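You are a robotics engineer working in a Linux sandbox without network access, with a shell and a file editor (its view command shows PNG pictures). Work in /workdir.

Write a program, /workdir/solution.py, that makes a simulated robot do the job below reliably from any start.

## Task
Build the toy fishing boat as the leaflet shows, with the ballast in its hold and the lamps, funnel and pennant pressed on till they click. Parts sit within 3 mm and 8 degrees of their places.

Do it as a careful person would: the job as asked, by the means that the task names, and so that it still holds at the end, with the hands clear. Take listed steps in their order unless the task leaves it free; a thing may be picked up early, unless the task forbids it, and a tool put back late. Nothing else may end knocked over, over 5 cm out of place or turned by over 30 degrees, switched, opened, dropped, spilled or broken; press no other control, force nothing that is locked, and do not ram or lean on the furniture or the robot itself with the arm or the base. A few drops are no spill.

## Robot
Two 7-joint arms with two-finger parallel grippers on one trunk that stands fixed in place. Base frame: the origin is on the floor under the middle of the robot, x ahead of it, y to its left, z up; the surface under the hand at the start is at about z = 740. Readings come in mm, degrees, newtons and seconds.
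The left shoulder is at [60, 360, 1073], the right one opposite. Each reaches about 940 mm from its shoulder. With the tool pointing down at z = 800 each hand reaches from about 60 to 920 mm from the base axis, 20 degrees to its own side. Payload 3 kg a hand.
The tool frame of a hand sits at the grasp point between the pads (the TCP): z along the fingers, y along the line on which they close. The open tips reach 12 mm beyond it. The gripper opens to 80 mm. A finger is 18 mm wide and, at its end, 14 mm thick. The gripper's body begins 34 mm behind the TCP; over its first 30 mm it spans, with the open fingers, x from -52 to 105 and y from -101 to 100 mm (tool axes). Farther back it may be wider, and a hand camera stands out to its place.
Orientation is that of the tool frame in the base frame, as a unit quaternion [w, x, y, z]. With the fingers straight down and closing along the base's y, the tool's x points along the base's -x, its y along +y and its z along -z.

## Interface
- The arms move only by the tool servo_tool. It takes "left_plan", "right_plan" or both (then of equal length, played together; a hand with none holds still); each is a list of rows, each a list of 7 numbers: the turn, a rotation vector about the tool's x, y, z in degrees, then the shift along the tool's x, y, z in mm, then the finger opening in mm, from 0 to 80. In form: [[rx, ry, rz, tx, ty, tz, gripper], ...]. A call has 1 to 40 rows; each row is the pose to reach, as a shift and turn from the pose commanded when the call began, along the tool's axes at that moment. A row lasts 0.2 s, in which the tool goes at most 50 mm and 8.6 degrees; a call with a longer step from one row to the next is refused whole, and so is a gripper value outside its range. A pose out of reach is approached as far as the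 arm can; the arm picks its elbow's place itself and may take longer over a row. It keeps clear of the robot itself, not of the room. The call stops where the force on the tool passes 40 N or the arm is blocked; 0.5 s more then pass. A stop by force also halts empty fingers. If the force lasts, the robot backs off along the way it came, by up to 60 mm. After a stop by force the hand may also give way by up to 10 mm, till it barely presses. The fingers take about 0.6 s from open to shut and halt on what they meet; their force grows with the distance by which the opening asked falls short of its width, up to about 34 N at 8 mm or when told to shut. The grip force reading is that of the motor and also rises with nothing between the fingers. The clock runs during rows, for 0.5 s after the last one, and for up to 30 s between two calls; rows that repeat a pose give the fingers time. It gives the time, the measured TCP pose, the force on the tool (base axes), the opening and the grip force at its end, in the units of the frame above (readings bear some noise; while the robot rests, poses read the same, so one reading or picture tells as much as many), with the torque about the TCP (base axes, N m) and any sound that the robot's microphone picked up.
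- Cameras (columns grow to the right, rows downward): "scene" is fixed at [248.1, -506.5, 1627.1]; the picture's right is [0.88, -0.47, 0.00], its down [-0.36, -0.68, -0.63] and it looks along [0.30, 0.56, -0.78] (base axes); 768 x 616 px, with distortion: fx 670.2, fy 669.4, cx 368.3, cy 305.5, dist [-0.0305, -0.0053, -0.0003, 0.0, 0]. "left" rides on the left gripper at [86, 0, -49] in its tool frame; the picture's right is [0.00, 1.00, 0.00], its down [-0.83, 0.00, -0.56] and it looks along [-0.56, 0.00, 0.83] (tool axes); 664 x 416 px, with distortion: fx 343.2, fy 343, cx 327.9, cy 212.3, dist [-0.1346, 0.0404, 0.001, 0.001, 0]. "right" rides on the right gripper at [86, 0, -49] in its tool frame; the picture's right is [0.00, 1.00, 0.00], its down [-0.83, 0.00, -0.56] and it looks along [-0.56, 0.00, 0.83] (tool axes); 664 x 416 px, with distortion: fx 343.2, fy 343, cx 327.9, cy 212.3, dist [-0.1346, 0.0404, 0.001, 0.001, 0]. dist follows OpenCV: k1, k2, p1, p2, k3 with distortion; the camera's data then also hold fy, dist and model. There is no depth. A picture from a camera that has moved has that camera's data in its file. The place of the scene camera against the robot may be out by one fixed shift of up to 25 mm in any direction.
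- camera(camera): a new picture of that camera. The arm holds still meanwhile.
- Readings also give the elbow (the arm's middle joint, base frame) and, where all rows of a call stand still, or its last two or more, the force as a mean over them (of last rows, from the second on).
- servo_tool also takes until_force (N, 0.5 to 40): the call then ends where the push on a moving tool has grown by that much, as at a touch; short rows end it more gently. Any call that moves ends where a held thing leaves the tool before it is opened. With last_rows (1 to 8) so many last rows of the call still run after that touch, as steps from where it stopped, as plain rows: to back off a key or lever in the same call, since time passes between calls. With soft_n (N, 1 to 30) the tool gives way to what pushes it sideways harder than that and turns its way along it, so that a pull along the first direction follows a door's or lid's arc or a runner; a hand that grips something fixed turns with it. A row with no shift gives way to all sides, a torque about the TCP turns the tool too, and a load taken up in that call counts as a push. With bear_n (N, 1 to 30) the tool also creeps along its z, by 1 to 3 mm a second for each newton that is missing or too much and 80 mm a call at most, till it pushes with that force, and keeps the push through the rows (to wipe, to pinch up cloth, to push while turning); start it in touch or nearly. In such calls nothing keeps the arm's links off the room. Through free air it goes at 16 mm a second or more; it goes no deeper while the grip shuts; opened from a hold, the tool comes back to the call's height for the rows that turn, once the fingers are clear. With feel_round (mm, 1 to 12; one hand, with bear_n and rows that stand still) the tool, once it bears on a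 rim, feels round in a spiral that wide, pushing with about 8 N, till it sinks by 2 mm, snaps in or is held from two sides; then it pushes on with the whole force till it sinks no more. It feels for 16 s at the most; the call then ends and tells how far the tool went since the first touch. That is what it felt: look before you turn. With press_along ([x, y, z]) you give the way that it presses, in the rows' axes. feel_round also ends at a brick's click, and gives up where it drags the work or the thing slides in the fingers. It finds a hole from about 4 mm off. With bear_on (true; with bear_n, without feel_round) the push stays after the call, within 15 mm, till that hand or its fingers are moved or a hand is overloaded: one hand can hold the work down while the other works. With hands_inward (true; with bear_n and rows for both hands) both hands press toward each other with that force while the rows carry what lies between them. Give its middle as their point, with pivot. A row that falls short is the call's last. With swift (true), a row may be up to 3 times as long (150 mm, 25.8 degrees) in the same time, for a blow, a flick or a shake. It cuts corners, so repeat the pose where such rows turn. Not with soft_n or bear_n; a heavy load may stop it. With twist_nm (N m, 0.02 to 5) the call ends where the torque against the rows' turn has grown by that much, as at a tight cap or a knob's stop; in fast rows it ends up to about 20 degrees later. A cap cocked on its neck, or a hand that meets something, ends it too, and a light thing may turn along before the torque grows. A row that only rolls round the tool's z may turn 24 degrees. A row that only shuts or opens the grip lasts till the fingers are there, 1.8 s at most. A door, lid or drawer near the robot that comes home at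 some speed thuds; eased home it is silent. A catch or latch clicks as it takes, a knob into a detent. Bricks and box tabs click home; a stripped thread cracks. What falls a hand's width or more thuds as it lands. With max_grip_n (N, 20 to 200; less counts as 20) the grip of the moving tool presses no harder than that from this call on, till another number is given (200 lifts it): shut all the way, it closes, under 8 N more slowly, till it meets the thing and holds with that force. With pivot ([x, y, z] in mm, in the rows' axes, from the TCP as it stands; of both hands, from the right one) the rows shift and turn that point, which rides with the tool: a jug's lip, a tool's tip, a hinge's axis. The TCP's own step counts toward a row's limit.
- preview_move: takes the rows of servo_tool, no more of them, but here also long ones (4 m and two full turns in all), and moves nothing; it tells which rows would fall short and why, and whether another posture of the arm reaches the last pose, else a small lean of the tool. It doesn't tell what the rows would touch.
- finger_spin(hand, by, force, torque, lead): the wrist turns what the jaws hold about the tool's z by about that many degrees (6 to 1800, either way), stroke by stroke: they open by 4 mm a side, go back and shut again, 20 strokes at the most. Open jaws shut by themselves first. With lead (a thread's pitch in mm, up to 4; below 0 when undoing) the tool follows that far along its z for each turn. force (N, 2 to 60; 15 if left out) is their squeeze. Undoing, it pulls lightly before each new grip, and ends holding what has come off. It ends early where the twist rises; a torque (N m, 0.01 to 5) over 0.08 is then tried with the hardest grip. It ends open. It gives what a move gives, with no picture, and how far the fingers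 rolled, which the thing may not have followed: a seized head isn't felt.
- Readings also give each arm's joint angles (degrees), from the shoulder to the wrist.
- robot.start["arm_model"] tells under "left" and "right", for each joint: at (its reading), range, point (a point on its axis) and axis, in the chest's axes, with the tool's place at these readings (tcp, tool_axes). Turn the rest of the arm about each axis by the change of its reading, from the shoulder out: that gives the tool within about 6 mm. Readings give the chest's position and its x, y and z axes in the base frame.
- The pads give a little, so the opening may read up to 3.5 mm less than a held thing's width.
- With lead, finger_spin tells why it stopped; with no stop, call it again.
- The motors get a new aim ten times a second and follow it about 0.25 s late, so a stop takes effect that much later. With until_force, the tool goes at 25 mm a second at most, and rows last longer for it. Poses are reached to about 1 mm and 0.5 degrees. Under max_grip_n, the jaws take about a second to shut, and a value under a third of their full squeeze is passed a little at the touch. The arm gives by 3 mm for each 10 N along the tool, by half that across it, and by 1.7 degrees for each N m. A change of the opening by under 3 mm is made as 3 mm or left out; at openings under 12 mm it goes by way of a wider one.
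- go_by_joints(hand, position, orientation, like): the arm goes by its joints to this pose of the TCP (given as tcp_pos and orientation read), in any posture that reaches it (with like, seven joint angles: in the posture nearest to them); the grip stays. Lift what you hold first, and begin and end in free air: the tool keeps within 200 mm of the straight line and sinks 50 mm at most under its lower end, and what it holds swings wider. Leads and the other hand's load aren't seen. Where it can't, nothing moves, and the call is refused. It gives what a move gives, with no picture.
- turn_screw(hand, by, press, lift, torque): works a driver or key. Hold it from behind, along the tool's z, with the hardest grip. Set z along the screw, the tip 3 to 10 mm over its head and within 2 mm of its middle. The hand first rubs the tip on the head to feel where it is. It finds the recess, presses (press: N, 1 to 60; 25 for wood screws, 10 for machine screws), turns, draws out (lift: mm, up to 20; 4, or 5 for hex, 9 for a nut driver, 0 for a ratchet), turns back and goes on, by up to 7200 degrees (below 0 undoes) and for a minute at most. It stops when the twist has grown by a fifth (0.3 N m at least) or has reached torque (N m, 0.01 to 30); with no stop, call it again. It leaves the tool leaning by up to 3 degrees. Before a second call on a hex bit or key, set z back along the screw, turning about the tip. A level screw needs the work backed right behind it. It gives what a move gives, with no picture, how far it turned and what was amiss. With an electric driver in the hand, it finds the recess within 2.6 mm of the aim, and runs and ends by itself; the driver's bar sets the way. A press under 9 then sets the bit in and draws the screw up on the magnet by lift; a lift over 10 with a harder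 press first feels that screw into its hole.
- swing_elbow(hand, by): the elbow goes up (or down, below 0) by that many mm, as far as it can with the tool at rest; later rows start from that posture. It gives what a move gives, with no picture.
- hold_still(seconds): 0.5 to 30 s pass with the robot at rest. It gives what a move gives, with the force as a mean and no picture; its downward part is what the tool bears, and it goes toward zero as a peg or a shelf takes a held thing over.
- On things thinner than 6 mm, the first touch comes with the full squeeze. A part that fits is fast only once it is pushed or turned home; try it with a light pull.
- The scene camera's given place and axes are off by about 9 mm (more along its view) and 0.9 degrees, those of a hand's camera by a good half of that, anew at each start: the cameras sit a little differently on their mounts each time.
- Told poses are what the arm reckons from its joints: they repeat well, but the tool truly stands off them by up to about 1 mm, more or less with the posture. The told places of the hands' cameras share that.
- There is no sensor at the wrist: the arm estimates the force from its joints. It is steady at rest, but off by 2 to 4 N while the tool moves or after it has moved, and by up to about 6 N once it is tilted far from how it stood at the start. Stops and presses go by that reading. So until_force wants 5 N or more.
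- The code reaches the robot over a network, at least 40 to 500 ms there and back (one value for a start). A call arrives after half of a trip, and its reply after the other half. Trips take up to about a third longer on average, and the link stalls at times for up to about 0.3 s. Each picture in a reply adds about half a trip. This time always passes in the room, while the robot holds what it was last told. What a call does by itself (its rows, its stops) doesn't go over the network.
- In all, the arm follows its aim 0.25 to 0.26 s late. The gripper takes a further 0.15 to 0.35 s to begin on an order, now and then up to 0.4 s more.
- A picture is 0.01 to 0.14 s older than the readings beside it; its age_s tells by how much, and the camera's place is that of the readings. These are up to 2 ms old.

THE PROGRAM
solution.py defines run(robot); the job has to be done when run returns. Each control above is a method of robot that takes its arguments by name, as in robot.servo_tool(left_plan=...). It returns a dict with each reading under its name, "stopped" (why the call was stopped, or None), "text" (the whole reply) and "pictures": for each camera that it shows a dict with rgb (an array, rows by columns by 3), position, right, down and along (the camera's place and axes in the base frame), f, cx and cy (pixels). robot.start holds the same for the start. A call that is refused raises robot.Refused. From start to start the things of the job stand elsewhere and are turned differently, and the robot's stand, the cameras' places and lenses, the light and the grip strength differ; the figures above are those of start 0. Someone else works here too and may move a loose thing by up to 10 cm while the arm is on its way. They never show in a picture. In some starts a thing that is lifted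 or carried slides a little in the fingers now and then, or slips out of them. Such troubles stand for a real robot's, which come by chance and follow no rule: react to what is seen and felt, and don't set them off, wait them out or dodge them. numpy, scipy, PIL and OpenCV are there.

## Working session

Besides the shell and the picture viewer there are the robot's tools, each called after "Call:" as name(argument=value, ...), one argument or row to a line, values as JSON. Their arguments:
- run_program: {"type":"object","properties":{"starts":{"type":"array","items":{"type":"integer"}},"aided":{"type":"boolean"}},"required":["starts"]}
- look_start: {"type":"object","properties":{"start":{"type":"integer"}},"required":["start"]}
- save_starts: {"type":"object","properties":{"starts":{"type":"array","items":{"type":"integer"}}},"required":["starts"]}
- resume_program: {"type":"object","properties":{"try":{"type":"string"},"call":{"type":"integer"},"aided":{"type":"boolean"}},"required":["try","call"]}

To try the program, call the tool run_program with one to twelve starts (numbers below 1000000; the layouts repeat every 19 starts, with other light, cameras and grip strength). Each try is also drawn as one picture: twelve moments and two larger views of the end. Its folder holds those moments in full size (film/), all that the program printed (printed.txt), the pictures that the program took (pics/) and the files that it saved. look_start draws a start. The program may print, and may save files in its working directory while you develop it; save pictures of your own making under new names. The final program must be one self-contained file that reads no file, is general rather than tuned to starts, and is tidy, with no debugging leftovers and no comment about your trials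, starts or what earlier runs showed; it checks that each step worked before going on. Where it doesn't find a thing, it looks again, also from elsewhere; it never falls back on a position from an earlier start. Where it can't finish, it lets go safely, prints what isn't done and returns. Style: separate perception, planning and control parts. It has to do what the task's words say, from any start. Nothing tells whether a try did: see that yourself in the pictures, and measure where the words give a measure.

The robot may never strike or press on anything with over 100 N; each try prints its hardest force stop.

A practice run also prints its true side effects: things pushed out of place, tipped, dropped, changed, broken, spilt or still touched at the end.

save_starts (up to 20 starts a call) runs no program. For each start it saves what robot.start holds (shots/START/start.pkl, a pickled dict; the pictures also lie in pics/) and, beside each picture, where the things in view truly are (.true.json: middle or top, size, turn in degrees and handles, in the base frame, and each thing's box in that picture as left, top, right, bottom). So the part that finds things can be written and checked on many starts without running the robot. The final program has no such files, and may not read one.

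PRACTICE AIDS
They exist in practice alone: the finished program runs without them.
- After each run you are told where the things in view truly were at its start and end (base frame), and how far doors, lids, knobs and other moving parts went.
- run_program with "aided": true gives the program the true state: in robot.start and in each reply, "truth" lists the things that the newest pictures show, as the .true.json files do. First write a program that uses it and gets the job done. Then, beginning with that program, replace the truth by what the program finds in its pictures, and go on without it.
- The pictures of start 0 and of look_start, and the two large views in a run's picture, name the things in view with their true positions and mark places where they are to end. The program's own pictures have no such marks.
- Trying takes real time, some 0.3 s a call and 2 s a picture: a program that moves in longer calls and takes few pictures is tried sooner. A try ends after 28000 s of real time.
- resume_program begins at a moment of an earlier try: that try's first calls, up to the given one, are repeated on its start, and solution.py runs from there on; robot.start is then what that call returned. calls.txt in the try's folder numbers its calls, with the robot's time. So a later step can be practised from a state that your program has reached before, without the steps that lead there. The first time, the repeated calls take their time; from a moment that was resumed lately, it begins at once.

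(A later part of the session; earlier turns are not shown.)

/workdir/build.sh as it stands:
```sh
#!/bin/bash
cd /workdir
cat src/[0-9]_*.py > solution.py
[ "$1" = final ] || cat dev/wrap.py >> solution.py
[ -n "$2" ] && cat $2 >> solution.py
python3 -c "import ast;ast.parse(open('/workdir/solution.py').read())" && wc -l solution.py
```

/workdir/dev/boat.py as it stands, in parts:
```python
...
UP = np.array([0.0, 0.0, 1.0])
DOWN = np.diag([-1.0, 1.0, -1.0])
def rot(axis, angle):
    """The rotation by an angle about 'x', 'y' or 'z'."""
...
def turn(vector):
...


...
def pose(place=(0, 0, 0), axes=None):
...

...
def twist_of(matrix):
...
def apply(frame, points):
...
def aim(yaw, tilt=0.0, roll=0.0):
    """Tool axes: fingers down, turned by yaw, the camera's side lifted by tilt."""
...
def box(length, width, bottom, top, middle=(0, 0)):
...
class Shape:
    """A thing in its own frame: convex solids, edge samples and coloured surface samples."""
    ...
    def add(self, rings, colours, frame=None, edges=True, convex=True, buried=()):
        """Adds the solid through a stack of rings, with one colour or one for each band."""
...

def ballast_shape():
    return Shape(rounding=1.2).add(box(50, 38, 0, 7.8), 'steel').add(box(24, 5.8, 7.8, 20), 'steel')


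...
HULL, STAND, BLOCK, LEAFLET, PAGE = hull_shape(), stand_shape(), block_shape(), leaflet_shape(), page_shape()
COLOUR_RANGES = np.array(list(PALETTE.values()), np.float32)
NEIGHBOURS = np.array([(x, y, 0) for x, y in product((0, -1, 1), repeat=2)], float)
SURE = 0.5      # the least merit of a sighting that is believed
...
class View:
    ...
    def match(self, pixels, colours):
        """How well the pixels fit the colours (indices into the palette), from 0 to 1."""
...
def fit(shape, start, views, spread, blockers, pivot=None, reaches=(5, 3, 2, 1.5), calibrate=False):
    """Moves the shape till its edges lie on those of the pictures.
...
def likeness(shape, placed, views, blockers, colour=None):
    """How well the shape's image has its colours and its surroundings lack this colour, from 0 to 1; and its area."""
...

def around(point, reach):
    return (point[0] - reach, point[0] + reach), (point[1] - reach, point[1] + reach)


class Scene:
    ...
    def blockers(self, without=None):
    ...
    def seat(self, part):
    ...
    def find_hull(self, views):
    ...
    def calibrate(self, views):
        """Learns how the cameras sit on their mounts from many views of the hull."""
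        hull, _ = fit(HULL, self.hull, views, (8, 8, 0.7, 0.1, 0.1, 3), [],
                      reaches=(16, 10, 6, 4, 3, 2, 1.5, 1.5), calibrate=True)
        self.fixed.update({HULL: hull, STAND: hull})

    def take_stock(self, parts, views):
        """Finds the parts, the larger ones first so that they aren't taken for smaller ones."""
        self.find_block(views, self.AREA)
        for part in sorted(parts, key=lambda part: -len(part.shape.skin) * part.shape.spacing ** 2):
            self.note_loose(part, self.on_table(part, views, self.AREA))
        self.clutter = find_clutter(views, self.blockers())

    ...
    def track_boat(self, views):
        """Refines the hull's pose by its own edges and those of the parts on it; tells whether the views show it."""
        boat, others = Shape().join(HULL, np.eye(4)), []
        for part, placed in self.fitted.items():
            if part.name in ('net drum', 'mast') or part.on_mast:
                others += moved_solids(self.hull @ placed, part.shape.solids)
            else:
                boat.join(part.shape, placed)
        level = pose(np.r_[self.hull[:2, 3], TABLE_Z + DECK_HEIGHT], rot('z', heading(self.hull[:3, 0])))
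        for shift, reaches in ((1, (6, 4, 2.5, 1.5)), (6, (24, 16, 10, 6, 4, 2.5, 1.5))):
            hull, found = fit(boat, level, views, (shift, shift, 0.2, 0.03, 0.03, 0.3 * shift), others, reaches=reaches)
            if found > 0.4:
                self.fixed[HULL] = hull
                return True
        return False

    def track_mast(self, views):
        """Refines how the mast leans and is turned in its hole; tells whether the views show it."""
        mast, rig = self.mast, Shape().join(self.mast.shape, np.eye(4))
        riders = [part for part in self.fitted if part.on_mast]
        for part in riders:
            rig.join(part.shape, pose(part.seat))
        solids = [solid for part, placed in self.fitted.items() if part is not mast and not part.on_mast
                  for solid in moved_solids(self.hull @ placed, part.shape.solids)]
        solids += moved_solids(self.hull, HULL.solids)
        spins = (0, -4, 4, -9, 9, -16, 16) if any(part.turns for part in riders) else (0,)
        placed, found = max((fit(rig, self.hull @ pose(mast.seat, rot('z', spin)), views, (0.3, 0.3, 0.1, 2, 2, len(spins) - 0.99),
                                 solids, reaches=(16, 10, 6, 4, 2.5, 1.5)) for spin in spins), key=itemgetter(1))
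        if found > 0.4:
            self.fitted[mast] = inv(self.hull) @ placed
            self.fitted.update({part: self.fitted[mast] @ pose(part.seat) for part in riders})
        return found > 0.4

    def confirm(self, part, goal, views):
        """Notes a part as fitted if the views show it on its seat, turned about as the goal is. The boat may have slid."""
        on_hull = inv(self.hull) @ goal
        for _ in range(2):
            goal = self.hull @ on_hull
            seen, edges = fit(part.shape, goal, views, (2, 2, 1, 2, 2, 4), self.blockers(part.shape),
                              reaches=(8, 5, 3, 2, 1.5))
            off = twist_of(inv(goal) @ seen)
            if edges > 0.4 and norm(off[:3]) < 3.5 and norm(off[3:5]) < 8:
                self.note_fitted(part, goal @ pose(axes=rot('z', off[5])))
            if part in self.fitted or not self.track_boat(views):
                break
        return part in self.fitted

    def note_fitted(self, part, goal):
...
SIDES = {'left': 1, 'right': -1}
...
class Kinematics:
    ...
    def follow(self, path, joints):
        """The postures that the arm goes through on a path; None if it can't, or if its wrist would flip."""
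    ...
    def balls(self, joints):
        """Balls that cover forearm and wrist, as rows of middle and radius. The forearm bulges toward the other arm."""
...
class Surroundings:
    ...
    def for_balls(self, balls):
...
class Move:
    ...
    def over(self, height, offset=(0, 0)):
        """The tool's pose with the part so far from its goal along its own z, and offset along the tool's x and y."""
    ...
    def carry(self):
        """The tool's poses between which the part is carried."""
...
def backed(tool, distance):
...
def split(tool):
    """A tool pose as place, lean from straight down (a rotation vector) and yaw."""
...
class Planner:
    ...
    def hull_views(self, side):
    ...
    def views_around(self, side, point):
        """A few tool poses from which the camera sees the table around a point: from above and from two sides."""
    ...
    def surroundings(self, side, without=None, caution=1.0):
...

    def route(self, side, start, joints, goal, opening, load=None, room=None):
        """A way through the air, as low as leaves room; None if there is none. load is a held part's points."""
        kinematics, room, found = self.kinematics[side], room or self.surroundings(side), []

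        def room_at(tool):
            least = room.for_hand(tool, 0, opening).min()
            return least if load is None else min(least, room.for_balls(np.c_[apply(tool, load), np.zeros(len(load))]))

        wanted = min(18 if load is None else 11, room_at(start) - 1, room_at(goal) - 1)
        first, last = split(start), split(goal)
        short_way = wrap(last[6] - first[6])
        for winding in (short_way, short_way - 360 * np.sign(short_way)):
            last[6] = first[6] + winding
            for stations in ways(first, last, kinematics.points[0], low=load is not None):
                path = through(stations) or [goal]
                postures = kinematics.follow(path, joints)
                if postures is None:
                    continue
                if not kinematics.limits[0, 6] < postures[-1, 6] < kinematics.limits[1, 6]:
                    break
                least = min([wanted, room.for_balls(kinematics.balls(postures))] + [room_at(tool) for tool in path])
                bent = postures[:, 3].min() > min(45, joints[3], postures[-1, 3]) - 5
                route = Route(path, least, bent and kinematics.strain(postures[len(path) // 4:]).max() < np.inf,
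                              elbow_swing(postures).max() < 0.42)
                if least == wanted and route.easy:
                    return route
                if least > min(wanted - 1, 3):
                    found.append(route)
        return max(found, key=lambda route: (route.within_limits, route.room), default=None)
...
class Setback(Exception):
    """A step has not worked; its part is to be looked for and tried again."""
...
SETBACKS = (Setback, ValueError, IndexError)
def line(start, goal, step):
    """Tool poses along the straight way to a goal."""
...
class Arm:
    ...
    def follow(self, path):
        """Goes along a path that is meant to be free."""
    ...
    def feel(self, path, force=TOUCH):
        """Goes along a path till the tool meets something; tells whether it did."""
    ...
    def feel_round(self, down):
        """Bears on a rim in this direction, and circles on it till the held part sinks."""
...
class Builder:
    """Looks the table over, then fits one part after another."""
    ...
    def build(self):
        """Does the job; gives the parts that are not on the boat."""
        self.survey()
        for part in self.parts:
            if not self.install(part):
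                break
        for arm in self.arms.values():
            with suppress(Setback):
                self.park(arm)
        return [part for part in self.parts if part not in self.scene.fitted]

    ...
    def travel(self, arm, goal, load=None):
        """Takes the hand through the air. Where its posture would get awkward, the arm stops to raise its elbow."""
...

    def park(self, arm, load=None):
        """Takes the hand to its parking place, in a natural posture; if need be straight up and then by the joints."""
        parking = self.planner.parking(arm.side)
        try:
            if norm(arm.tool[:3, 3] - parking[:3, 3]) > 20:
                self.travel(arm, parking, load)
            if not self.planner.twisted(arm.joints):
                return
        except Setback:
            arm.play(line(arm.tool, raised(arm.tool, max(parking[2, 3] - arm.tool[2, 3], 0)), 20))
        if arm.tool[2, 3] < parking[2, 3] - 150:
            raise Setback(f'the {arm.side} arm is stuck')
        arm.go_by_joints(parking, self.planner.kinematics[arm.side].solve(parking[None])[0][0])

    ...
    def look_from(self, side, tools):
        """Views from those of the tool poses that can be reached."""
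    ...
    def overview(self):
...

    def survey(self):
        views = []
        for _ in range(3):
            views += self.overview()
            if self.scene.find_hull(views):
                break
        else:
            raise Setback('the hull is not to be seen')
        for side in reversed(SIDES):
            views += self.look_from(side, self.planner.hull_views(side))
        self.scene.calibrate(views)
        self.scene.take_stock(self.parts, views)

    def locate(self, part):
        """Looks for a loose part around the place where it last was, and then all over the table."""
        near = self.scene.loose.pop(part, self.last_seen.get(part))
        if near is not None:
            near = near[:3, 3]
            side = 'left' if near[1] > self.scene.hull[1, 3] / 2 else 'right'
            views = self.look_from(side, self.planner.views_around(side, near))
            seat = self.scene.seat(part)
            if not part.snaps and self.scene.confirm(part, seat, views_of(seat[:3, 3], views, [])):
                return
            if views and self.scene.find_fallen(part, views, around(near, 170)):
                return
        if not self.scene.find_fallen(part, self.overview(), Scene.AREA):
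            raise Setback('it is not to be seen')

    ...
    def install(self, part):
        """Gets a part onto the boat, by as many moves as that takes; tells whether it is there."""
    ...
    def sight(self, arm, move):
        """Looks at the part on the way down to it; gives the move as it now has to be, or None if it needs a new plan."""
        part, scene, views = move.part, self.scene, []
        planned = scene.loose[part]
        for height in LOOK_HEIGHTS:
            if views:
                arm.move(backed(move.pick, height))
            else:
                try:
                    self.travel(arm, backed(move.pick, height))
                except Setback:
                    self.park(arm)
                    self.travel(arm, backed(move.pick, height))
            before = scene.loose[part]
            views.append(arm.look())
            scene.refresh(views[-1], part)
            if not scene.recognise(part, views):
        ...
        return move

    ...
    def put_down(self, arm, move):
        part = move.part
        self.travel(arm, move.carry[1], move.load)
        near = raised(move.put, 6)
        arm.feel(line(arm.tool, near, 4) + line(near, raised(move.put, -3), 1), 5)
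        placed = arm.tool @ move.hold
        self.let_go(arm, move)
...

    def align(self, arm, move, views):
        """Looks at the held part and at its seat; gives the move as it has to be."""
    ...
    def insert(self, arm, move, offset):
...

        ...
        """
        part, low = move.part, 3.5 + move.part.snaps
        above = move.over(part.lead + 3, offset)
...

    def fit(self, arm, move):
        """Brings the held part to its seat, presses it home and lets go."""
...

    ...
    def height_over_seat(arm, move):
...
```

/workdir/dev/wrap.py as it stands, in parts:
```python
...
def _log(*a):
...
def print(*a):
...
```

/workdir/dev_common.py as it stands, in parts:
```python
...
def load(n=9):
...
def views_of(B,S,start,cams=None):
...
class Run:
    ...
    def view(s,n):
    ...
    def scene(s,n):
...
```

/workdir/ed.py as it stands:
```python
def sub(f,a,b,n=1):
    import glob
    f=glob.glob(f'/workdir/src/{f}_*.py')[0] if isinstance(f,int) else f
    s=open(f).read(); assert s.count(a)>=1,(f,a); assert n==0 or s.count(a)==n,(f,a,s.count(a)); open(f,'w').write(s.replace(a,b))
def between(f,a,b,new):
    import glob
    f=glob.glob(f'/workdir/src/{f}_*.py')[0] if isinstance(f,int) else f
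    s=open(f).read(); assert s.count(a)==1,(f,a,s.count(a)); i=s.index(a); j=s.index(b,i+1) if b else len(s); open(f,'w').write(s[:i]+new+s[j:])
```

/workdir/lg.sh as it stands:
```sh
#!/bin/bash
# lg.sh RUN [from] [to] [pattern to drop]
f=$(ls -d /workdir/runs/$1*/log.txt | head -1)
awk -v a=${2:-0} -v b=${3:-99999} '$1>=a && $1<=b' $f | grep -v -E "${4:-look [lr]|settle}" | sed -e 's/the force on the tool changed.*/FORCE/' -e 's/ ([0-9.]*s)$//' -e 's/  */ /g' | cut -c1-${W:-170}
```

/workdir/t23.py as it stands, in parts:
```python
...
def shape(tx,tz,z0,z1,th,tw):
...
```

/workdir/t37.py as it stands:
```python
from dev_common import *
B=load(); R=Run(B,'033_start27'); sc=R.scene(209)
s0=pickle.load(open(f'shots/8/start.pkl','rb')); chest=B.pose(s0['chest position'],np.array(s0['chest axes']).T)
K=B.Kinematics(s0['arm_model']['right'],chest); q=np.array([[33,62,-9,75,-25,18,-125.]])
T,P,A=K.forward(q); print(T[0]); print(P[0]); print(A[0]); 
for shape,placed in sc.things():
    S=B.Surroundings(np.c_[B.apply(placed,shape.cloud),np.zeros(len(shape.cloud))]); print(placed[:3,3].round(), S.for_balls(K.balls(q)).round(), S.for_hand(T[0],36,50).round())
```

View /workdir/v/a.png

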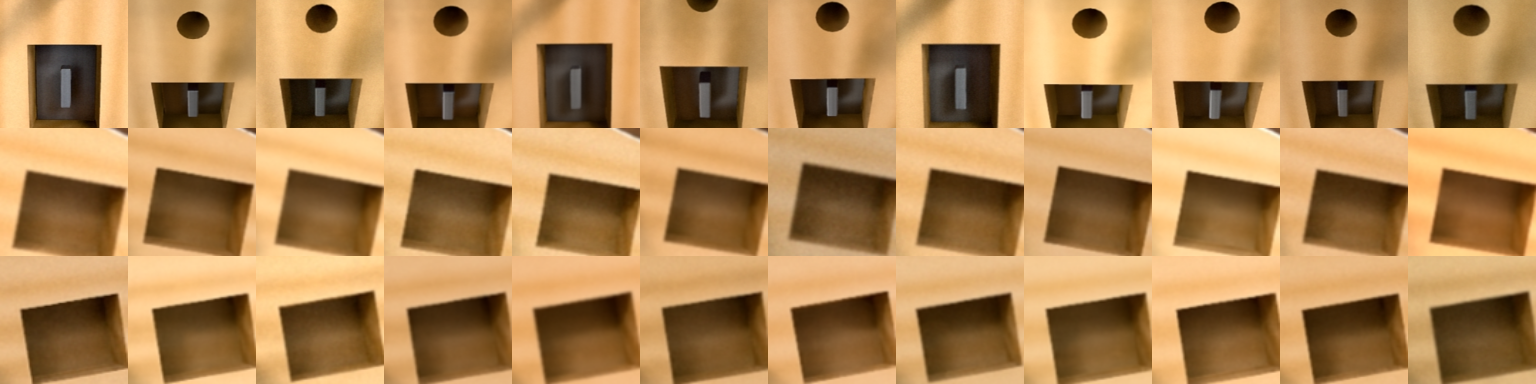

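```bash
cd /workdir && python3 - <<'E'
from ed import *
sub(3,'''def around(point, reach):''','''def seating(part, goal, views, blockers):
    """A part's pose against its goal, as a twist; None unless the views show it down on its seat, and not cocked."""
    def attempt(height, lean):
        start = goal @ pose(height * UP, turn(lean))
        seen, edges = fit(part.shape, start, views, (1.5, 1.5, 1.5, 3, 3, 4), blockers, reaches=(8, 5, 3, 2, 1.5))
        return edges - 0.18 * bool(height), seen

    edges, seen = max([attempt(0, np.zeros(3))] + [attempt(3.5, 7 * way) for way in NEIGHBOURS if norm(way) < 1.1],
                      key=itemgetter(0))
    if part.name == 'ballast':      # in the shade of the hold it looks black
        shown = 3 * likeness(BALLAST_IN_HOLD, seen, views, blockers)[0] > SURE
    else:
        shown = likeness(part.shape, seen, views, blockers)[0] > 0.45 and edges > 0.5
    off = twist_of(inv(goal) @ seen)
    lean = abs(off[3]) if part.rolls > 1 else norm(off[3:5])
    return off if shown and norm(off[:2]) < 3.8 and abs(off[2]) < 2.3 and lean < 4.5 else None


def around(point, reach):''')
between(3,'''            goal = self.hull @ on_hull
            seen, edges''','''            if part in self.fitted or not self.track_boat''','''            goal = self.hull @ on_hull
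            off = seating(part, goal, views, self.blockers(part.shape))
            if off is not None:
                self.note_fitted(part, goal @ pose(axes=rot('z', off[5])))
''')
sub(2,'''def ballast_shape():
    return Shape(rounding=1.2).add(box(50, 38, 0, 7.8), 'steel').add(box(24, 5.8, 7.8, 20), 'steel')''','''def ballast_shape(colour='steel'):
    return Shape(rounding=1.2).add(box(50, 38, 0, 7.8), colour).add(box(24, 5.8, 7.8, 20), colour)''')
sub(3,"COLOUR_RANGES = ","BALLAST_IN_HOLD = ballast_shape('black')\nCOLOUR_RANGES = ")
between(3,'''        """Learns how the cameras sit''','''    def take_stock''','''        """Learns how the cameras sit on their mounts from many views of the hull; tells whether the views agree."""
        hull, found = fit(HULL, self.hull, views, (8, 8, 0.7, 0.1, 0.1, 3), [],
                          reaches=(32, 24, 24, 16, 16, 16, 10, 10, 6, 4, 3, 2, 1.5, 1.5), calibrate=True)
        self.fixed.update({HULL: hull, STAND: hull})
        return found > 0.68

''')
E
cat > t46.py <<'E'
# seat check: positives and negatives
from dev_common import *
import re,collections
B=load(); inv=np.linalg.inv; bad=collections.Counter(); n=collections.Counter(); P=[];N=[]
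for d in sorted(sum([glob.glob(f'/workdir/runs/{a}*') for a in sys.argv[1:]],[])):
    name=d.split('/')[-1]; R=Run(B,name)
    for l in open(d+'/log.txt'):
        m=re.match(r' *(\d+) .* confirm (.*) True',l)
        if not m: continue
        c=max(k for k in R.P if k<=int(m[1])); p=R.K[m[2]]; later=[k for k in R.P if k>c]
        on=later and R.P[later[0]]['fitted'].get(p.name)
        if on is None or not later: continue
        sc=R.scene(c); goal=sc.hull@on; V=[R.view(c)]; bl=sc.blockers(p.shape); n['pos']+=1
        if B.seating(p,goal,V,bl) is None: print('rejected',name,p.name)
        if p.name=='ballast': P.append(B.likeness(B.BALLAST_IN_HOLD,goal,V,bl)[0])
        ks=[k for k in R.P if 20<k<c and (p.name in R.P[k]['loose'] or k<36) and not p.on_mast]; cnt=0
        for k in ks[::-1][::2]:
            v=R.view(k); sk=R.scene(max(k,list(R.P)[14]))
            if not B.views_of(B.apply(goal,p.shape.middle),[v],[]) or np.linalg.norm(v.eye-goal[:3,3])>330: continue
            n['neg']+=1; cnt+=1
            if p.name=='ballast': N.append(B.likeness(B.BALLAST_IN_HOLD,goal,[v],sk.blockers(p.shape))[0])
            if B.seating(p,goal,[v],sk.blockers(p.shape)) is not None: print('false',name,p.name,k)
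            if cnt>1: break
print(n,np.sort(P),np.sort(N)[-5:])
E
(python3 t46.py 031 > /tmp/a.txt & python3 t46.py 033_start2 030 > /tmp/b.txt; wait); cat /tmp/a.txt /tmp/b.txt
```

```text
rejected 031_start13 ballast
rejected 031_start15 ballast
rejected 031_start16 ballast
rejected 031_start17 ballast
rejected 031_start18 ballast
rejected 031_start22 ballast
false 031_start22 deck house 248
Counter({'neg': 160, 'pos': 90}) [0.08 0.1  0.11 0.14 0.15 0.15 0.2  0.21 0.23 0.42] [0. 0. 0. 0. 0.]
rejected 030_start11 ballast
rejected 030_start7 ballast
rejected 030_start9 ballast
rejected 033_start22 ballast
rejected 033_start23 ballast
rejected 033_start24 ballast
rejected 033_start24 hatch cover
rejected 033_start27 lifebuoy
Counter({'neg': 207, 'pos': 117}) [0.06 0.08 0.11 0.11 0.11 0.13 0.16 0.19 0.23 0.45 0.54 0.55 0.71] [0. 0. 0. 0. 0.]
```

```bash
cd /workdir && python3 - <<'E'
from ed import *
sub(3,"shown = 3 * likeness(BALLAST_IN_HOLD, seen, views, blockers)[0] > SURE","shown = likeness(BALLAST_IN_HOLD, seen, views, blockers)[0] > 0.03")
E
W=190 ./lg.sh 031_start22 228 262 'look|settle|route|swing'
```

```text
 228 601.1 servo l 2 feel [608.4, -2.2, 858.0] F [-1.4, 1.4, 6.5] w 51.8 q [ 47 34 -16 108 34 36 -81] el 199 the left tool went since the first touch: [-2.7, -1.4, -0.3]
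 228 601.1 insert deck house False [-1.26 0.02 41.06]
 229 603.6 servo l 9 [608.0, -1.7, 885.8] F [-1.1, 0.5, -2.4] w 51.8 q [ 48 30 -17 108 32 39 -79] el 206
 230 603.6 find_in_hand deck house e0.98 GERR [ 0.07 1.75 -3.96] tilt 8/2 yaw -88.0/-88 change [-2.21 0.15 -2.25] [-0.02 -4.84 -0.11] ERR [ 0.24 1.15 -1.33] tilt 8/7 yaw -88.0/-88
 230 603.6 track_boat True [610.03 -50.23 797. ] -89.57 
 231 608.6 servo l 24 7.0 [609.8, -3.4, 872.0] F [1.1, -0.8, -0.3] w 51.8 q [ 50 33 -19 105 25 41 -74] el 194 stopped in row 19 (left hand): FORCE
 232 631.4 servo l 2 feel [609.5, 0.4, 817.3] F [-3.2, 3.2, 9.0] w 51.8 q [ 46 39 -14 104 25 36 -74] el 186 the left tool went since the first touch: [-0.6, 3.0, -0.5]
 232 631.4 insert deck house True [-0.04 4.37 -0.52]
 233 633.7 servo l 2 [609.5, 0.6, 817.3] F [0.2, 0.0, -1.4] w 66.8 q [ 46 39 -14 104 24 36 -74] el 186
 234 635.7 servo l 7 [609.1, 6.5, 867.2] F [1.0, 0.0, -1.9] w 66.8 q [ 47 33 -16 106 22 41 -72] el 201
 235 635.7 confirm deck house False e0.99 off [-4.6 -0.3 0.22 0.12 -0.13 -0.04] ERR [ 0.9 -4.24 -0. ] tilt 0/0 yaw -90.0/-90
 235 635.7 PRINT deck house: it is not seen on its seat
 236 642.3 servo l 24 [455.1, 348.4, 1180.1] F [1.3, -0.3, -1.2] w 66.8 q [ 32 -33 -25 132 -12 79 -3] el 448
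 237 644.5 servo l 4 [418.9, 428.7, 1180.4] F [1.4, -1.4, -1.6] w 66.8 q [ 22 -40 -25 135 -16 82 5] el 447
 238 646.1 go_by l 0 [419.9, 430.7, 1179.7] F [1.4, 0.4, -0.8] w 66.8 q [ -7 -35 -3 136 -2 79 -9] el 351
 239 651.5 servo r 23 [613.0, -28.2, 986.1] F [1.6, -1.3, 1.3] w 80.0 q [15 37 18 77 2 89 31] el -270
 241 655.6 servo r 16 [574.7, 65.0, 964.6] F [1.1, -1.1, -0.4] w 80.0 q [ 34 27 6 97 -3 56 112] el -231
 243 661.0 servo r 23 [574.5, -122.4, 964.0] F [0.7, 0.0, 0.0] w 80.0 q [ 5 11 20 122 -5 48 -42] el -319
 244 661.0 confirm deck house False e0.87 off [-4.85 -0.35 0.43 0.33 -0.09 0.02] ERR [ 0.9 -4.24 -0. ] tilt 0/0 yaw -90.0/-90
 244 661.0 note_loose deck house True e0.87 c0.93 [609.73 -28.29 797.12] up 1.0
 244 661.0 find_fallen deck house True [609.73 -28.29 797.12] up [-0. 0. 1.] ERR [0.72 0.68 0.12] tilt 0/0 yaw -90.0/-90
 244 661.0 next_move == deck house right cost 0.4 w52 [609.6 -16.3 818.1] y90 t-0 > [609.8 -21.2 818. ] y90 t0 final True
 245 666.2 servo r 7 [608.9, -16.5, 923.1] F [0.2, -1.0, -1.5] w 66.0 q [ 10 29 24 104 -15 50 -49] el -287
 246 666.2 recognise deck house True [609.95 -28.22 797.08] ERR [0.89 0.68 0.08] tilt 0/1 yaw -90.0/-90
 247 667.9 servo r 4 [608.6, -16.8, 853.5] F [0.5, -0.8, 0.4] w 66.0 q [ 12 35 22 105 -18 43 -47] el -280
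 248 667.9 recognise deck house True [609.99 -28.15 797.3 ] ERR [0.94 0.82 0.3 ] tilt 0/0 yaw -90.0/-90
 249 671.9 servo r 15 7.0 [608.8, -16.1, 818.5] F [-0.3, -0.2, -0.8] w 66.0 q [ 13 39 20 104 -20 40 -46] el -272
 250 673.8 servo r 2 [608.8, -16.2, 818.5] F [0.1, -0.2, -0.8] w 51.4 q [ 13 39 20 104 -20 40 -46] el -272
 251 675.4 servo r 5 [608.6, -15.8, 838.6] F [0.0, -1.0, -1.4] w 51.4 q [ 12 37 21 104 -19 42 -46] el -277
 252 677.3 servo r 6 [608.7, -20.9, 907.7] F [1.0, -1.4, 0.1] w 51.4 q [ 10 30 24 105 -15 49 -49] el -288
 253 677.3 find_in_hand deck house e0.99 GERR [-0.48 1.11 0.03] tilt 1/0 yaw -90.0/-90 change [ 0.07 -0.11 -0.06] [0. 0.02 0.04] ERR [-0.37 1.05 0.1 ] tilt 1/0 yaw -90.0/-90
 253 677.3 track_boat True [609.2 -48.63 797.03] -89.51 
 254 678.8 servo r 3 [608.1, -19.7, 891.1] F [0.5, -0.8, -0.1] w 51.4 q [ 11 31 23 105 -17 47 -48] el -284
 255 678.8 find_in_hand deck house e0.99 GERR [ 0.39 1.04 -0.18] tilt 0/0 yaw -90.0/-90 change [ 0.1 -0.13 -0.08] [-0. 0.02 0.04] ERR [ 0.52 0.95 -0.1 ] tilt 0/0 yaw -90.0/-90
 255 678.8 track_boat True [609.56 -45.69 797.05] -89.91 
 256 684.6 servo r 24 7.0 [608.5, -16.7, 858.0] F [1.4, -0.1, -0.7] w 51.4 q [ 12 35 22 105 -18 44 -47] el -280
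 257 690.0 servo r 24 7.0 [608.8, -16.5, 822.1] F [1.5, -0.9, -0.9] w 51.4 q [ 13 39 21 104 -19 40 -46] el -275
 258 691.8 servo r 7 7.0 [608.8, -16.1, 818.5] F [0.8, -0.6, 0.3] w 51.4 q [ 13 39 20 104 -20 40 -46] el -273 stopped in row 6 (right hand): FORCE
 258 691.8 insert deck house True [0.7 0.33 0.17]
 259 693.2 servo r 2 [608.8, -16.2, 818.5] F [0.8, -0.7, 0.2] w 66.4 q [ 13 39 20 104 -20 40 -46] el -273
 260 695.2 servo r 7 [608.7, -16.6, 873.5] F [-0.6, 0.0, 0.5] w 66.4 q [ 12 33 22 105 -17 45 -47] el -281
 261 695.2 confirm deck house True e1.00 off [-0.29 0.23 0.2 0.02 0.34 0.2 ] ERR [0.54 0.31 0.05] tilt 0/0 yaw -90.0/-90
 261 695.2 next_move == funnel left cost 7.3 w24 [494.9 -46.9 760.9] y-43 t0 > [420.1 92. 761. ] y2 t0 final False
 262 705.5 servo r 24 [456.5, -354.1, 1180.4] F [0.3, 1.6, 0.3] w 66.4 q [-12 -30 10 132 5 78 -21] el -327
```

```bash
cd /workdir && python3 - <<'E'
from ed import *
between(3,'''        for shift, reaches in ((1, (6, 4, 2.5, 1.5))''','''    def track_mast''','''        near, far = (fit(boat, level, views, (shift, shift, 0.2, 0.03, 0.03, 0.3 * shift), others, reaches=reaches)
                     for shift, reaches in ((1, (6, 4, 2.5, 1.5)), (6, (24, 16, 16, 10, 6, 4, 2.5, 1.5))))
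        hull, found = far if far[1] > near[1] + 0.04 else near
        if found > 0.4:
            self.fixed[HULL] = hull
        return found > 0.4

''')
between(6,'''    def survey(self):''','''    def locate''','''    def survey(self):
        """Finds the hull, learns the cameras' errors by it, and finds the parts; looks anew if that fails."""
        for _ in range(4):
            views = self.overview()
            if self.scene.find_hull(views):
                for side in reversed(SIDES):
                    views += self.look_from(side, self.planner.hull_views(side))
                if self.scene.calibrate(views):
                    return self.scene.take_stock(self.parts, views)
        raise Setback('the hull is not to be seen well')

''')
sub(6,'''            if not part.snaps and self.scene.confirm(part, seat, views_of(seat[:3, 3], views, [])):
                return
''','''            over_seat = norm((near - seat[:3, 3])[:2]) < 40 and not part.snaps
            if over_seat and self.scene.confirm(part, seat, views_of(seat[:3, 3], views, [])):
                return
''')
between(6,'''        part, low = move.part, 3.5 + move.part.snaps''','''    def fit(self''','''        part, low = move.part, 4.5 if move.part.snaps else 2.0
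        above = move.over(part.lead + 3, offset)
        arm.feel(line(arm.tool, above, 1.5) + line(above, move.over(-5, offset), 1.5))
        for _ in range(0 if part.on_mast or part.name == 'mast' else 3):
            height = self.height_over_seat(arm, move)
            if height > low:
                arm.feel_round(-move.goal[:3, 2])
            if self.height_over_seat(arm, move) > height - 1.5:
                break
        return self.height_over_seat(arm, move) < (low if part.snaps else max(3, part.lead / 2 - 2))

''')
sub(4,'''    def route(self, side''','''    def arm_is_clear(self, side, joints, path):
        """Whether forearm and wrist keep off everything on a short path that begins in this posture."""
        kinematics = self.kinematics[side]
        postures = kinematics.follow(path, joints)
        return postures is None or self.surroundings(side, caution=0.3).for_balls(kinematics.balls(postures)) > 0

    def route(self, side''')
sub(6,'''    def park(self, arm''','''    def check_arm(self, arm, goal):
        if not self.planner.arm_is_clear(arm.side, arm.joints, line(arm.tool, goal, 25)):
            raise Setback('the forearm would touch something')

    def park(self, arm''')
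sub(6,'''            if views:
                arm.move(backed(move.pick, height))
''','''            if views:
                self.check_arm(arm, move.pick)
                arm.move(backed(move.pick, height))
''')
sub(6,'''        self.travel(arm, move.carry[1], move.load)
        move = self.align(arm, move, views)
''','''        self.travel(arm, move.carry[1], move.load)
        self.check_arm(arm, move.put)
        move = self.align(arm, move, views)
''')
E
python3 t37.py | tail -18 | head -2; grep -n "def aim" -A6 src/1_geometry.py; cat src/1_geometry.py | sed -n 1,110p
```

```text
[611.   0. 797.] -13.0 [22. 25. 25. 25. 25. 25. 25. 25. 25. 25. 25.]
[ 662. -252.  740.] 25.0 [22. 25. 25. 25. 25. 25. 25. 25. 25. 25. 25.]
85:def aim(yaw, tilt=0.0, roll=0.0):
86-    """Tool axes: fingers down, turned by yaw, the camera's side lifted by tilt."""
87-    return rot('z', yaw) @ rot('y', tilt) @ rot('x', roll) @ DOWN
88-
89-
90-def circle(radius, z, middle=(0, 0), corners=24, phase=0.0):
91-    a = (np.arange(corners) + phase) * 2 * np.pi / corners
"""Builds the toy fishing boat from its leaflet with two arms and their hand cameras.

The file has five parts: geometry, the kit's shapes, perception, planning and control.
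Lengths are in mm, angles in degrees, forces in N; a pose is a 4 x 4 matrix.
"""
from contextlib import suppress
from dataclasses import dataclass, field, replace
from functools import cached_property
from heapq import heappop, heappush
from itertools import count, islice, product
from operator import itemgetter

import cv2
import numpy as np
from numpy.linalg import inv, norm
from scipy.spatial import cKDTree
from scipy.spatial.transform import Rotation

# ======================================================================================
# Geometry
# ======================================================================================

UP = np.array([0.0, 0.0, 1.0])
DOWN = np.diag([-1.0, 1.0, -1.0])


def rot(axis, angle):
    """The rotation by an angle about 'x', 'y' or 'z'."""
    i, j = {'x': (1, 2), 'y': (2, 0), 'z': (0, 1)}[axis]
    c, s = np.cos(np.radians(angle)), np.sin(np.radians(angle))
    matrix = np.eye(3)
    matrix[i, i], matrix[i, j], matrix[j, i], matrix[j, j] = c, -s, s, c
    return matrix


def turn(vector):
    return Rotation.from_rotvec(vector, degrees=True).as_matrix()


def turn_of(matrix):
    return Rotation.from_matrix(matrix[..., :3, :3]).as_rotvec(degrees=True)


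def pose(place=(0, 0, 0), axes=None):
    matrix = np.eye(4)
    matrix[:3, 3] = place
    if axes is not None:
        matrix[:3, :3] = axes
    return matrix


def twist(vector):
    """The pose made of a shift and a rotation vector."""
    return pose(vector[:3], turn(vector[3:]))


def twist_of(matrix):
    return np.r_[matrix[:3, 3], turn_of(matrix)]


def raised(frame, height):
    return pose(height * UP) @ frame


def apply(frame, points):
    return np.asarray(points, float) @ frame[:3, :3].T + frame[:3, 3]


def unit(vectors):
    return vectors / np.maximum(norm(vectors, axis=-1, keepdims=True), 1e-9)


def heading(vector):
    return np.degrees(np.arctan2(vector[1], vector[0]))


def angle_between(a, b):
    return np.degrees(np.arccos(np.clip(unit(a) @ unit(b), -1, 1)))


def wrap(angle):
    return (angle + 180) % 360 - 180


def aim(yaw, tilt=0.0, roll=0.0):
    """Tool axes: fingers down, turned by yaw, the camera's side lifted by tilt."""
    return rot('z', yaw) @ rot('y', tilt) @ rot('x', roll) @ DOWN


def circle(radius, z, middle=(0, 0), corners=24, phase=0.0):
    a = (np.arange(corners) + phase) * 2 * np.pi / corners
    return np.c_[middle[0] + radius * np.cos(a), middle[1] + radius * np.sin(a), np.full(corners, z)]


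def rectangle(length, width, z, middle=(0, 0)):
    return np.array([[middle[0] + i * length / 2, middle[1] + j * width / 2, z]
                     for i, j in ((1, -1), (1, 1), (-1, 1), (-1, -1))])


def box(length, width, bottom, top, middle=(0, 0)):
    return [rectangle(length, width, z, middle) for z in (bottom, top)]


def lathe(profile, middle=(0, 0), corners=24, phase=0.0):
    return [circle(radius, z, middle, corners, phase) for radius, z in profile]


def hidden(solids, eye, points, skin=0.1):
    """Which points lie behind one of the convex solids (rows of planes), seen from the eye."""
    result = np.zeros(len(points), bool)
```

```bash
cd /workdir && python3 - <<'E'
from ed import *
sub(1,'''def aim(yaw, tilt=0.0, roll=0.0):''','''def aim(yaw, tilt=0.0):''')
sub(1,''' @ rot('x', roll) @ DOWN''',''' @ DOWN''')
sub(3,'''from many views of the hull; tells whether the views agree."""''','''from many views of the hull; tells how well these agree."""''')
sub(3,'''        return found > 0.68
''','''        return found
''')
sub(6,'''        for _ in range(4):
            views = self.overview()''','''        for agreement in (0.72, 0.66, 0.6, 0.5):
            views = self.overview()''')
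sub(6,'''if self.scene.calibrate(views):''','''if self.scene.calibrate(views) > agreement:''')
sub(6,'''        for part in self.parts:
            if not self.install(part):
                break
        for arm''','''        if all(self.install(part) for part in self.parts):
            with suppress(*SETBACKS):
                self.inspect()
        for arm''')
between(6,'''    def locate(self, part):''','''            over_seat = ''','''    def look_around(self, point):
        side = 'left' if point[1] > self.scene.hull[1, 3] / 2 else 'right'
        return self.look_from(side, self.planner.views_around(side, point))

    def inspect(self):
        """Looks the finished boat over, and sees again to the parts that nothing holds down if they have left their seats."""
        scene, views = self.scene, self.look_around(self.scene.hull[:3, 3])
        for part in self.parts if scene.track_boat(views) else ():
            if part.name in ('hatch cover', 'net drum', 'lifebuoy'):
                goal = scene.hull @ scene.fitted.pop(part)
                if not scene.confirm(part, goal, views):
                    self.install(part)

    def locate(self, part):
        """Looks for a loose part around the place where it last was, and then all over the table."""
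        last = self.scene.loose.pop(part, self.last_seen.get(part))
        if last is not None:
            near, seat = last[:3, 3], self.scene.seat(part)
            views = self.look_around(near)
''')
E
grep -n "aim(" src/*.py | grep -v "aim([a-z0-9\[\]]*)" | cut -c1-150
cat > dev/cock.py <<'E'


import random as _random
_ins = Builder.insert; _done = set()
def _insert(self, arm, move, offset):
    part = move.part
    if part.name in ('ballast', 'hatch cover', 'lifebuoy', 'net drum', 'roof') and part not in _done:
        _done.add(part); a = _random.uniform(0, 6.28); off = _random.uniform(2.2, 4) * np.array([np.cos(a), np.sin(a)])
        above = move.over(part.lead + 3, off); arm.feel(line(arm.tool, above, 1.5) + line(above, move.over(-5, off), 1.5))
        _log('PRINT DROP', part.name, off, round(self.height_over_seat(arm, move), 1)); return True
    return _ins(self, arm, move, offset)
Builder.insert = _insert
_sv = Builder.survey
def _survey(self): _sv(self); _random.seed(int(self.scene.hull[0, 3] * 1000))
Builder.survey = _survey
E
sed -i "s/^_hook(_G, 'fit'.*/&\n_hook(_G, 'seating', lambda r, p, g, v, b: _S.update(fit=f'{r}'))/" dev/wrap.py
./build.sh dev dev/cock.py
```

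```text
src/1_geometry.py:85:def aim(yaw, tilt=0.0):
src/4_planning.py:191:    return pose(point, aim(yaw, tilt)) @ pose(-apply(CAMERA_MOUNT, (0, 0, distance)))
src/4_planning.py:238:        path += [pose(v[:3], turn(v[3:6]) @ aim(v[6])) for v in np.linspace(a, b, rows + 1)[1:]]
src/4_planning.py:296:        return [pose((x + dx, y + dy * SIDES[side], 1070), aim(yaw * SIDES[side], tilt)) for x, y in places[side]]
src/4_planning.py:384:            return [(raised(on_table(part, aim(yaw, tilt) @ move.hold[:3, :3], spot), 1.5), cost + detour)
2141 solution.py
```

Call:
run_program(
  starts=[37,24,27,3],
  aided=true,
)

```text
start 37: the program ran to its end; ended at 1717 s after 647 calls; force stops 1, the hardest at 40 N; side effects: none; picture: runs/035_start37/film.png
truly, at the start (base frame, mm): ballast weight middle [796.0, -350.0, 750.0], turned -18.0 degrees; hatch cover middle [476.0, 52.0, 751.0], turned 89.0 degrees; deck house middle [675.0, 378.0, 752.0], turned -142.0 degrees; wheelhouse middle [625.0, 247.0, 753.0], turned 127.0 degrees; wheelhouse roof middle [495.0, 232.0, 744.0], turned -106.0 degrees; net drum middle [746.0, 242.0, 755.0], turned 122.0 degrees; toy lifebuoy middle [782.0, -28.0, 745.0], turned -121.0 degrees; mast middle [866.0, -231.0, 809.0], turned -74.0 degrees; lookout tub middle [597.0, -270.0, 747.0], turned -105.0 degrees; roof lamp middle [804.0, -83.0, 747.0], turned -55.0 degrees; port lamp middle [806.0, 46.0, 747.0], turned -147.0 degrees; starboard lamp middle [481.0, -31.0, 747.0], turned 36.0 degrees; ship funnel middle [751.0, -104.0, 752.0], turned 76.0 degrees; pennant middle [704.0, -216.0, 745.0], turned -23.0 degrees; toy hull middle [660.0, 0.0, 809.0], turned -90.0 degrees
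truly, at the end (base frame, mm): hatch cover middle [660.0, -65.0, 802.0], turned -90.0 degrees; deck house middle [660.0, 19.0, 809.0], turned -90.0 degrees; wheelhouse middle [660.0, -4.0, 834.0], turned 90.0 degrees; wheelhouse roof middle [659.0, -3.0, 851.0], turned 0.0 degrees; net drum middle [659.0, 102.0, 814.0], turned 90.0 degrees; toy lifebuoy middle [660.0, 152.0, 802.0], turned -177.0 degrees; mast middle [659.0, -121.0, 830.0], turned -136.0 degrees; lookout tub middle [659.0, -121.0, 871.0], turned 160.0 degrees; roof lamp middle [659.0, -3.0, 867.0], turned -106.0 degrees; port lamp middle [701.0, -4.0, 807.0], turned -34.0 degrees; starboard lamp middle [617.0, -3.0, 807.0], turned -107.0 degrees; ship funnel middle [660.0, 45.0, 840.0], turned -41.0 degrees; pennant middle [659.0, -135.0, 898.0], turned -90.0 degrees
hatch cover: the right arm was stopped: it fell short
hatch cover: the right arm was stopped: it fell short
hatch cover: it is not seen on its seat
net drum: it is not seen on its seat
The boat is built.
calls 647 pictures 145 clock 1717.2 real 1069

start 24: the program ran to its end; ended at 1332 s after 519 calls; force stops 0; side effects: none; picture: runs/035_start24/film.png
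truly, at the start (base frame, mm): ballast weight middle [710.0, -220.0, 750.0], turned -40.0 degrees; hatch cover middle [480.0, -234.0, 751.0], turned -172.0 degrees; deck house middle [526.0, 396.0, 752.0], turned 168.0 degrees; wheelhouse middle [416.0, 207.0, 753.0], turned 66.0 degrees; wheelhouse roof middle [726.0, 442.0, 744.0], turned 115.0 degrees; net drum middle [642.0, 495.0, 755.0], turned -146.0 degrees; toy lifebuoy middle [804.0, 175.0, 745.0], turned 16.0 degrees; mast middle [813.0, -106.0, 809.0], turned -118.0 degrees; lookout tub middle [639.0, -164.0, 747.0], turned 153.0 degrees; roof lamp middle [539.0, -124.0, 747.0], turned -105.0 degrees; port lamp middle [772.0, -5.0, 747.0], turned -71.0 degrees; starboard lamp middle [538.0, 260.0, 747.0], turned -34.0 degrees; ship funnel middle [694.0, -56.0, 752.0], turned 171.0 degrees; pennant middle [496.0, 144.0, 745.0], turned -102.0 degrees; mast block middle [813.0, -106.0, 754.0], turned -118.0 degrees; toy hull middle [660.0, 150.0, 809.0], turned -90.0 degrees
truly, at the end (base frame, mm): hatch cover middle [661.0, 85.0, 802.0], turned -90.0 degrees; deck house middle [661.0, 169.0, 809.0], turned -90.0 degrees; wheelhouse middle [660.0, 145.0, 834.0], turned 0.0 degrees; wheelhouse roof middle [661.0, 145.0, 851.0], turned 90.0 degrees; net drum middle [660.0, 251.0, 814.0], turned 90.0 degrees; toy lifebuoy middle [660.0, 302.0, 802.0], turned 2.0 degrees; mast middle [662.0, 28.0, 830.0], turned 145.0 degrees; lookout tub middle [661.0, 28.0, 871.0], turned 60.0 degrees; roof lamp middle [660.0, 145.0, 867.0], turned -1.0 degrees; port lamp middle [702.0, 145.0, 807.0], turned -164.0 degrees; starboard lamp middle [618.0, 145.0, 807.0], turned -139.0 degrees; ship funnel middle [660.0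, 193.0, 840.0], turned -133.0 degrees; pennant middle [661.0, 14.0, 898.0], turned -91.0 degrees
hatch cover: it is not seen on its seat
net drum: it is not seen on its seat
lifebuoy: it is not seen on its seat
The boat is built.
calls 519 pictures 135 clock 1332.2 real 843

start 27: the program ran to its end; ended at 1403 s after 553 calls; force stops 0; side effects: none; picture: runs/035_start27/film.png
truly, at the start (base frame, mm): ballast weight middle [474.0, -193.0, 750.0], turned -128.0 degrees; hatch cover middle [458.0, -47.0, 751.0], turned 139.0 degrees; deck house middle [548.0, 377.0, 752.0], turned 127.0 degrees; wheelhouse middle [498.0, 238.0, 753.0], turned -149.0 degrees; wheelhouse roof middle [829.0, 299.0, 744.0], turned 163.0 degrees; net drum middle [649.0, 215.0, 755.0], turned -107.0 degrees; toy lifebuoy middle [784.0, -7.0, 745.0], turned -164.0 degrees; mast middle [663.0, -251.0, 809.0], turned -104.0 degrees; lookout tub middle [733.0, -297.0, 747.0], turned -42.0 degrees; roof lamp middle [744.0, 65.0, 747.0], turned 94.0 degrees; port lamp middle [617.0, -333.0, 747.0], turned 138.0 degrees; starboard lamp middle [739.0, -347.0, 747.0], turned 150.0 degrees; ship funnel middle [467.0, 83.0, 752.0], turned -65.0 degrees; mast block middle [663.0, -251.0, 754.0], turned -104.0 degrees; toy hull middle [610.0, 0.0, 809.0], turned -90.0 degrees; leaflet middle [926.0, -7.0, 873.0], turned -89.0 degrees
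truly, at the end (base frame, mm): hatch cover middle [611.0, -67.0, 802.0], turned -90.0 degrees; deck house middle [611.0, 17.0, 809.0], turned -90.0 degrees; wheelhouse middle [610.0, -6.0, 834.0], turned -180.0 degrees; wheelhouse roof middle [613.0, -8.0, 860.0], turned 90.0 degrees; net drum middle [610.0, 100.0, 814.0], turned 90.0 degrees; toy lifebuoy middle [612.0, 156.0, 811.0], turned 95.0 degrees; mast middle [663.0, -251.0, 809.0], turned -104.0 degrees; lookout tub middle [733.0, -297.0, 747.0], turned -42.0 degrees; roof lamp middle [744.0, 65.0, 747.0], turned 94.0 degrees; port lamp middle [653.0, -6.0, 807.0], turned -135.0 degrees; starboard lamp middle [569.0, -6.0, 807.0], turned 121.0 degrees; ship funnel middle [611.0, 42.0, 840.0], turned -82.0 degrees; pennant middle [404.0, -302.0, 745.0], turned -83.0 degrees
hatch cover: it is not seen on its seat
net drum: it is not seen on its seat
roof: it is not seen on its seat
roof: it is not to be seen
roof: it is not to be seen
roof: it is not to be seen
roof: it is not to be seen
roof: it is not to be seen
roof: it is not to be seen
roof: it is not to be seen
roof: it is not to be seen
Not done: roof, roof lamp, mast, lookout tub, pennant
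calls 553 pictures 177 clock 1403.1 real 917

start 3: the program ran to its end; ended at 1202 s after 459 calls; force stops 0; side effects: none; picture: runs/035_start3/film.png
truly, at the start (base frame, mm): ballast weight middle [526.0, -332.0, 750.0], turned 26.0 degrees; hatch cover middle [702.0, -429.0, 751.0], turned -89.0 degrees; deck house middle [655.0, 260.0, 752.0], turned -139.0 degrees; wheelhouse middle [529.0, 259.0, 753.0], turned -167.0 degrees; wheelhouse roof middle [730.0, 12.0, 744.0], turned -173.0 degrees; net drum middle [743.0, 88.0, 755.0], turned 98.0 degrees; toy lifebuoy middle [453.0, 165.0, 745.0], turned 3.0 degrees; mast middle [730.0, -277.0, 809.0], turned -56.0 degrees; lookout tub middle [512.0, -429.0, 747.0], turned 93.0 degrees; roof lamp middle [445.0, -180.0, 747.0], turned -73.0 degrees; port lamp middle [647.0, -368.0, 747.0], turned 64.0 degrees; starboard lamp middle [887.0, -265.0, 747.0], turned 49.0 degrees; ship funnel middle [493.0, -42.0, 752.0], turned -43.0 degrees; pennant middle [403.0, -53.0, 745.0], turned -32.0 degrees; toy hull middle [610.0, -50.0, 809.0], turned -90.0 degrees; mast block middle [730.0, -277.0, 754.0], turned -56.0 degrees
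truly, at the end (base frame, mm): hatch cover middle [609.0, -116.0, 802.0], turned 90.0 degrees; deck house middle [610.0, -32.0, 809.0], turned -90.0 degrees; wheelhouse middle [610.0, -55.0, 834.0], turned -180.0 degrees; wheelhouse roof middle [610.0, -54.0, 851.0], turned -90.0 degrees; net drum middle [611.0, 51.0, 814.0], turned 90.0 degrees; toy lifebuoy middle [610.0, 102.0, 802.0], turned -92.0 degrees; mast middle [610.0, -173.0, 830.0], turned -31.0 degrees; lookout tub middle [610.0, -172.0, 871.0], turned 25.0 degrees; roof lamp middle [610.0, -55.0, 867.0], turned -88.0 degrees; port lamp middle [652.0, -55.0, 807.0], turned -37.0 degrees; starboard lamp middle [568.0, -55.0, 807.0], turned -163.0 degrees; ship funnel middle [610.0, -7.0, 840.0], turned -17.0 degrees; pennant middle [610.0, -186.0, 898.0], turned -90.0 degrees
hatch cover: it is not seen on its seat
The boat is built.
calls 459 pictures 110 clock 1201.8 real 769
```

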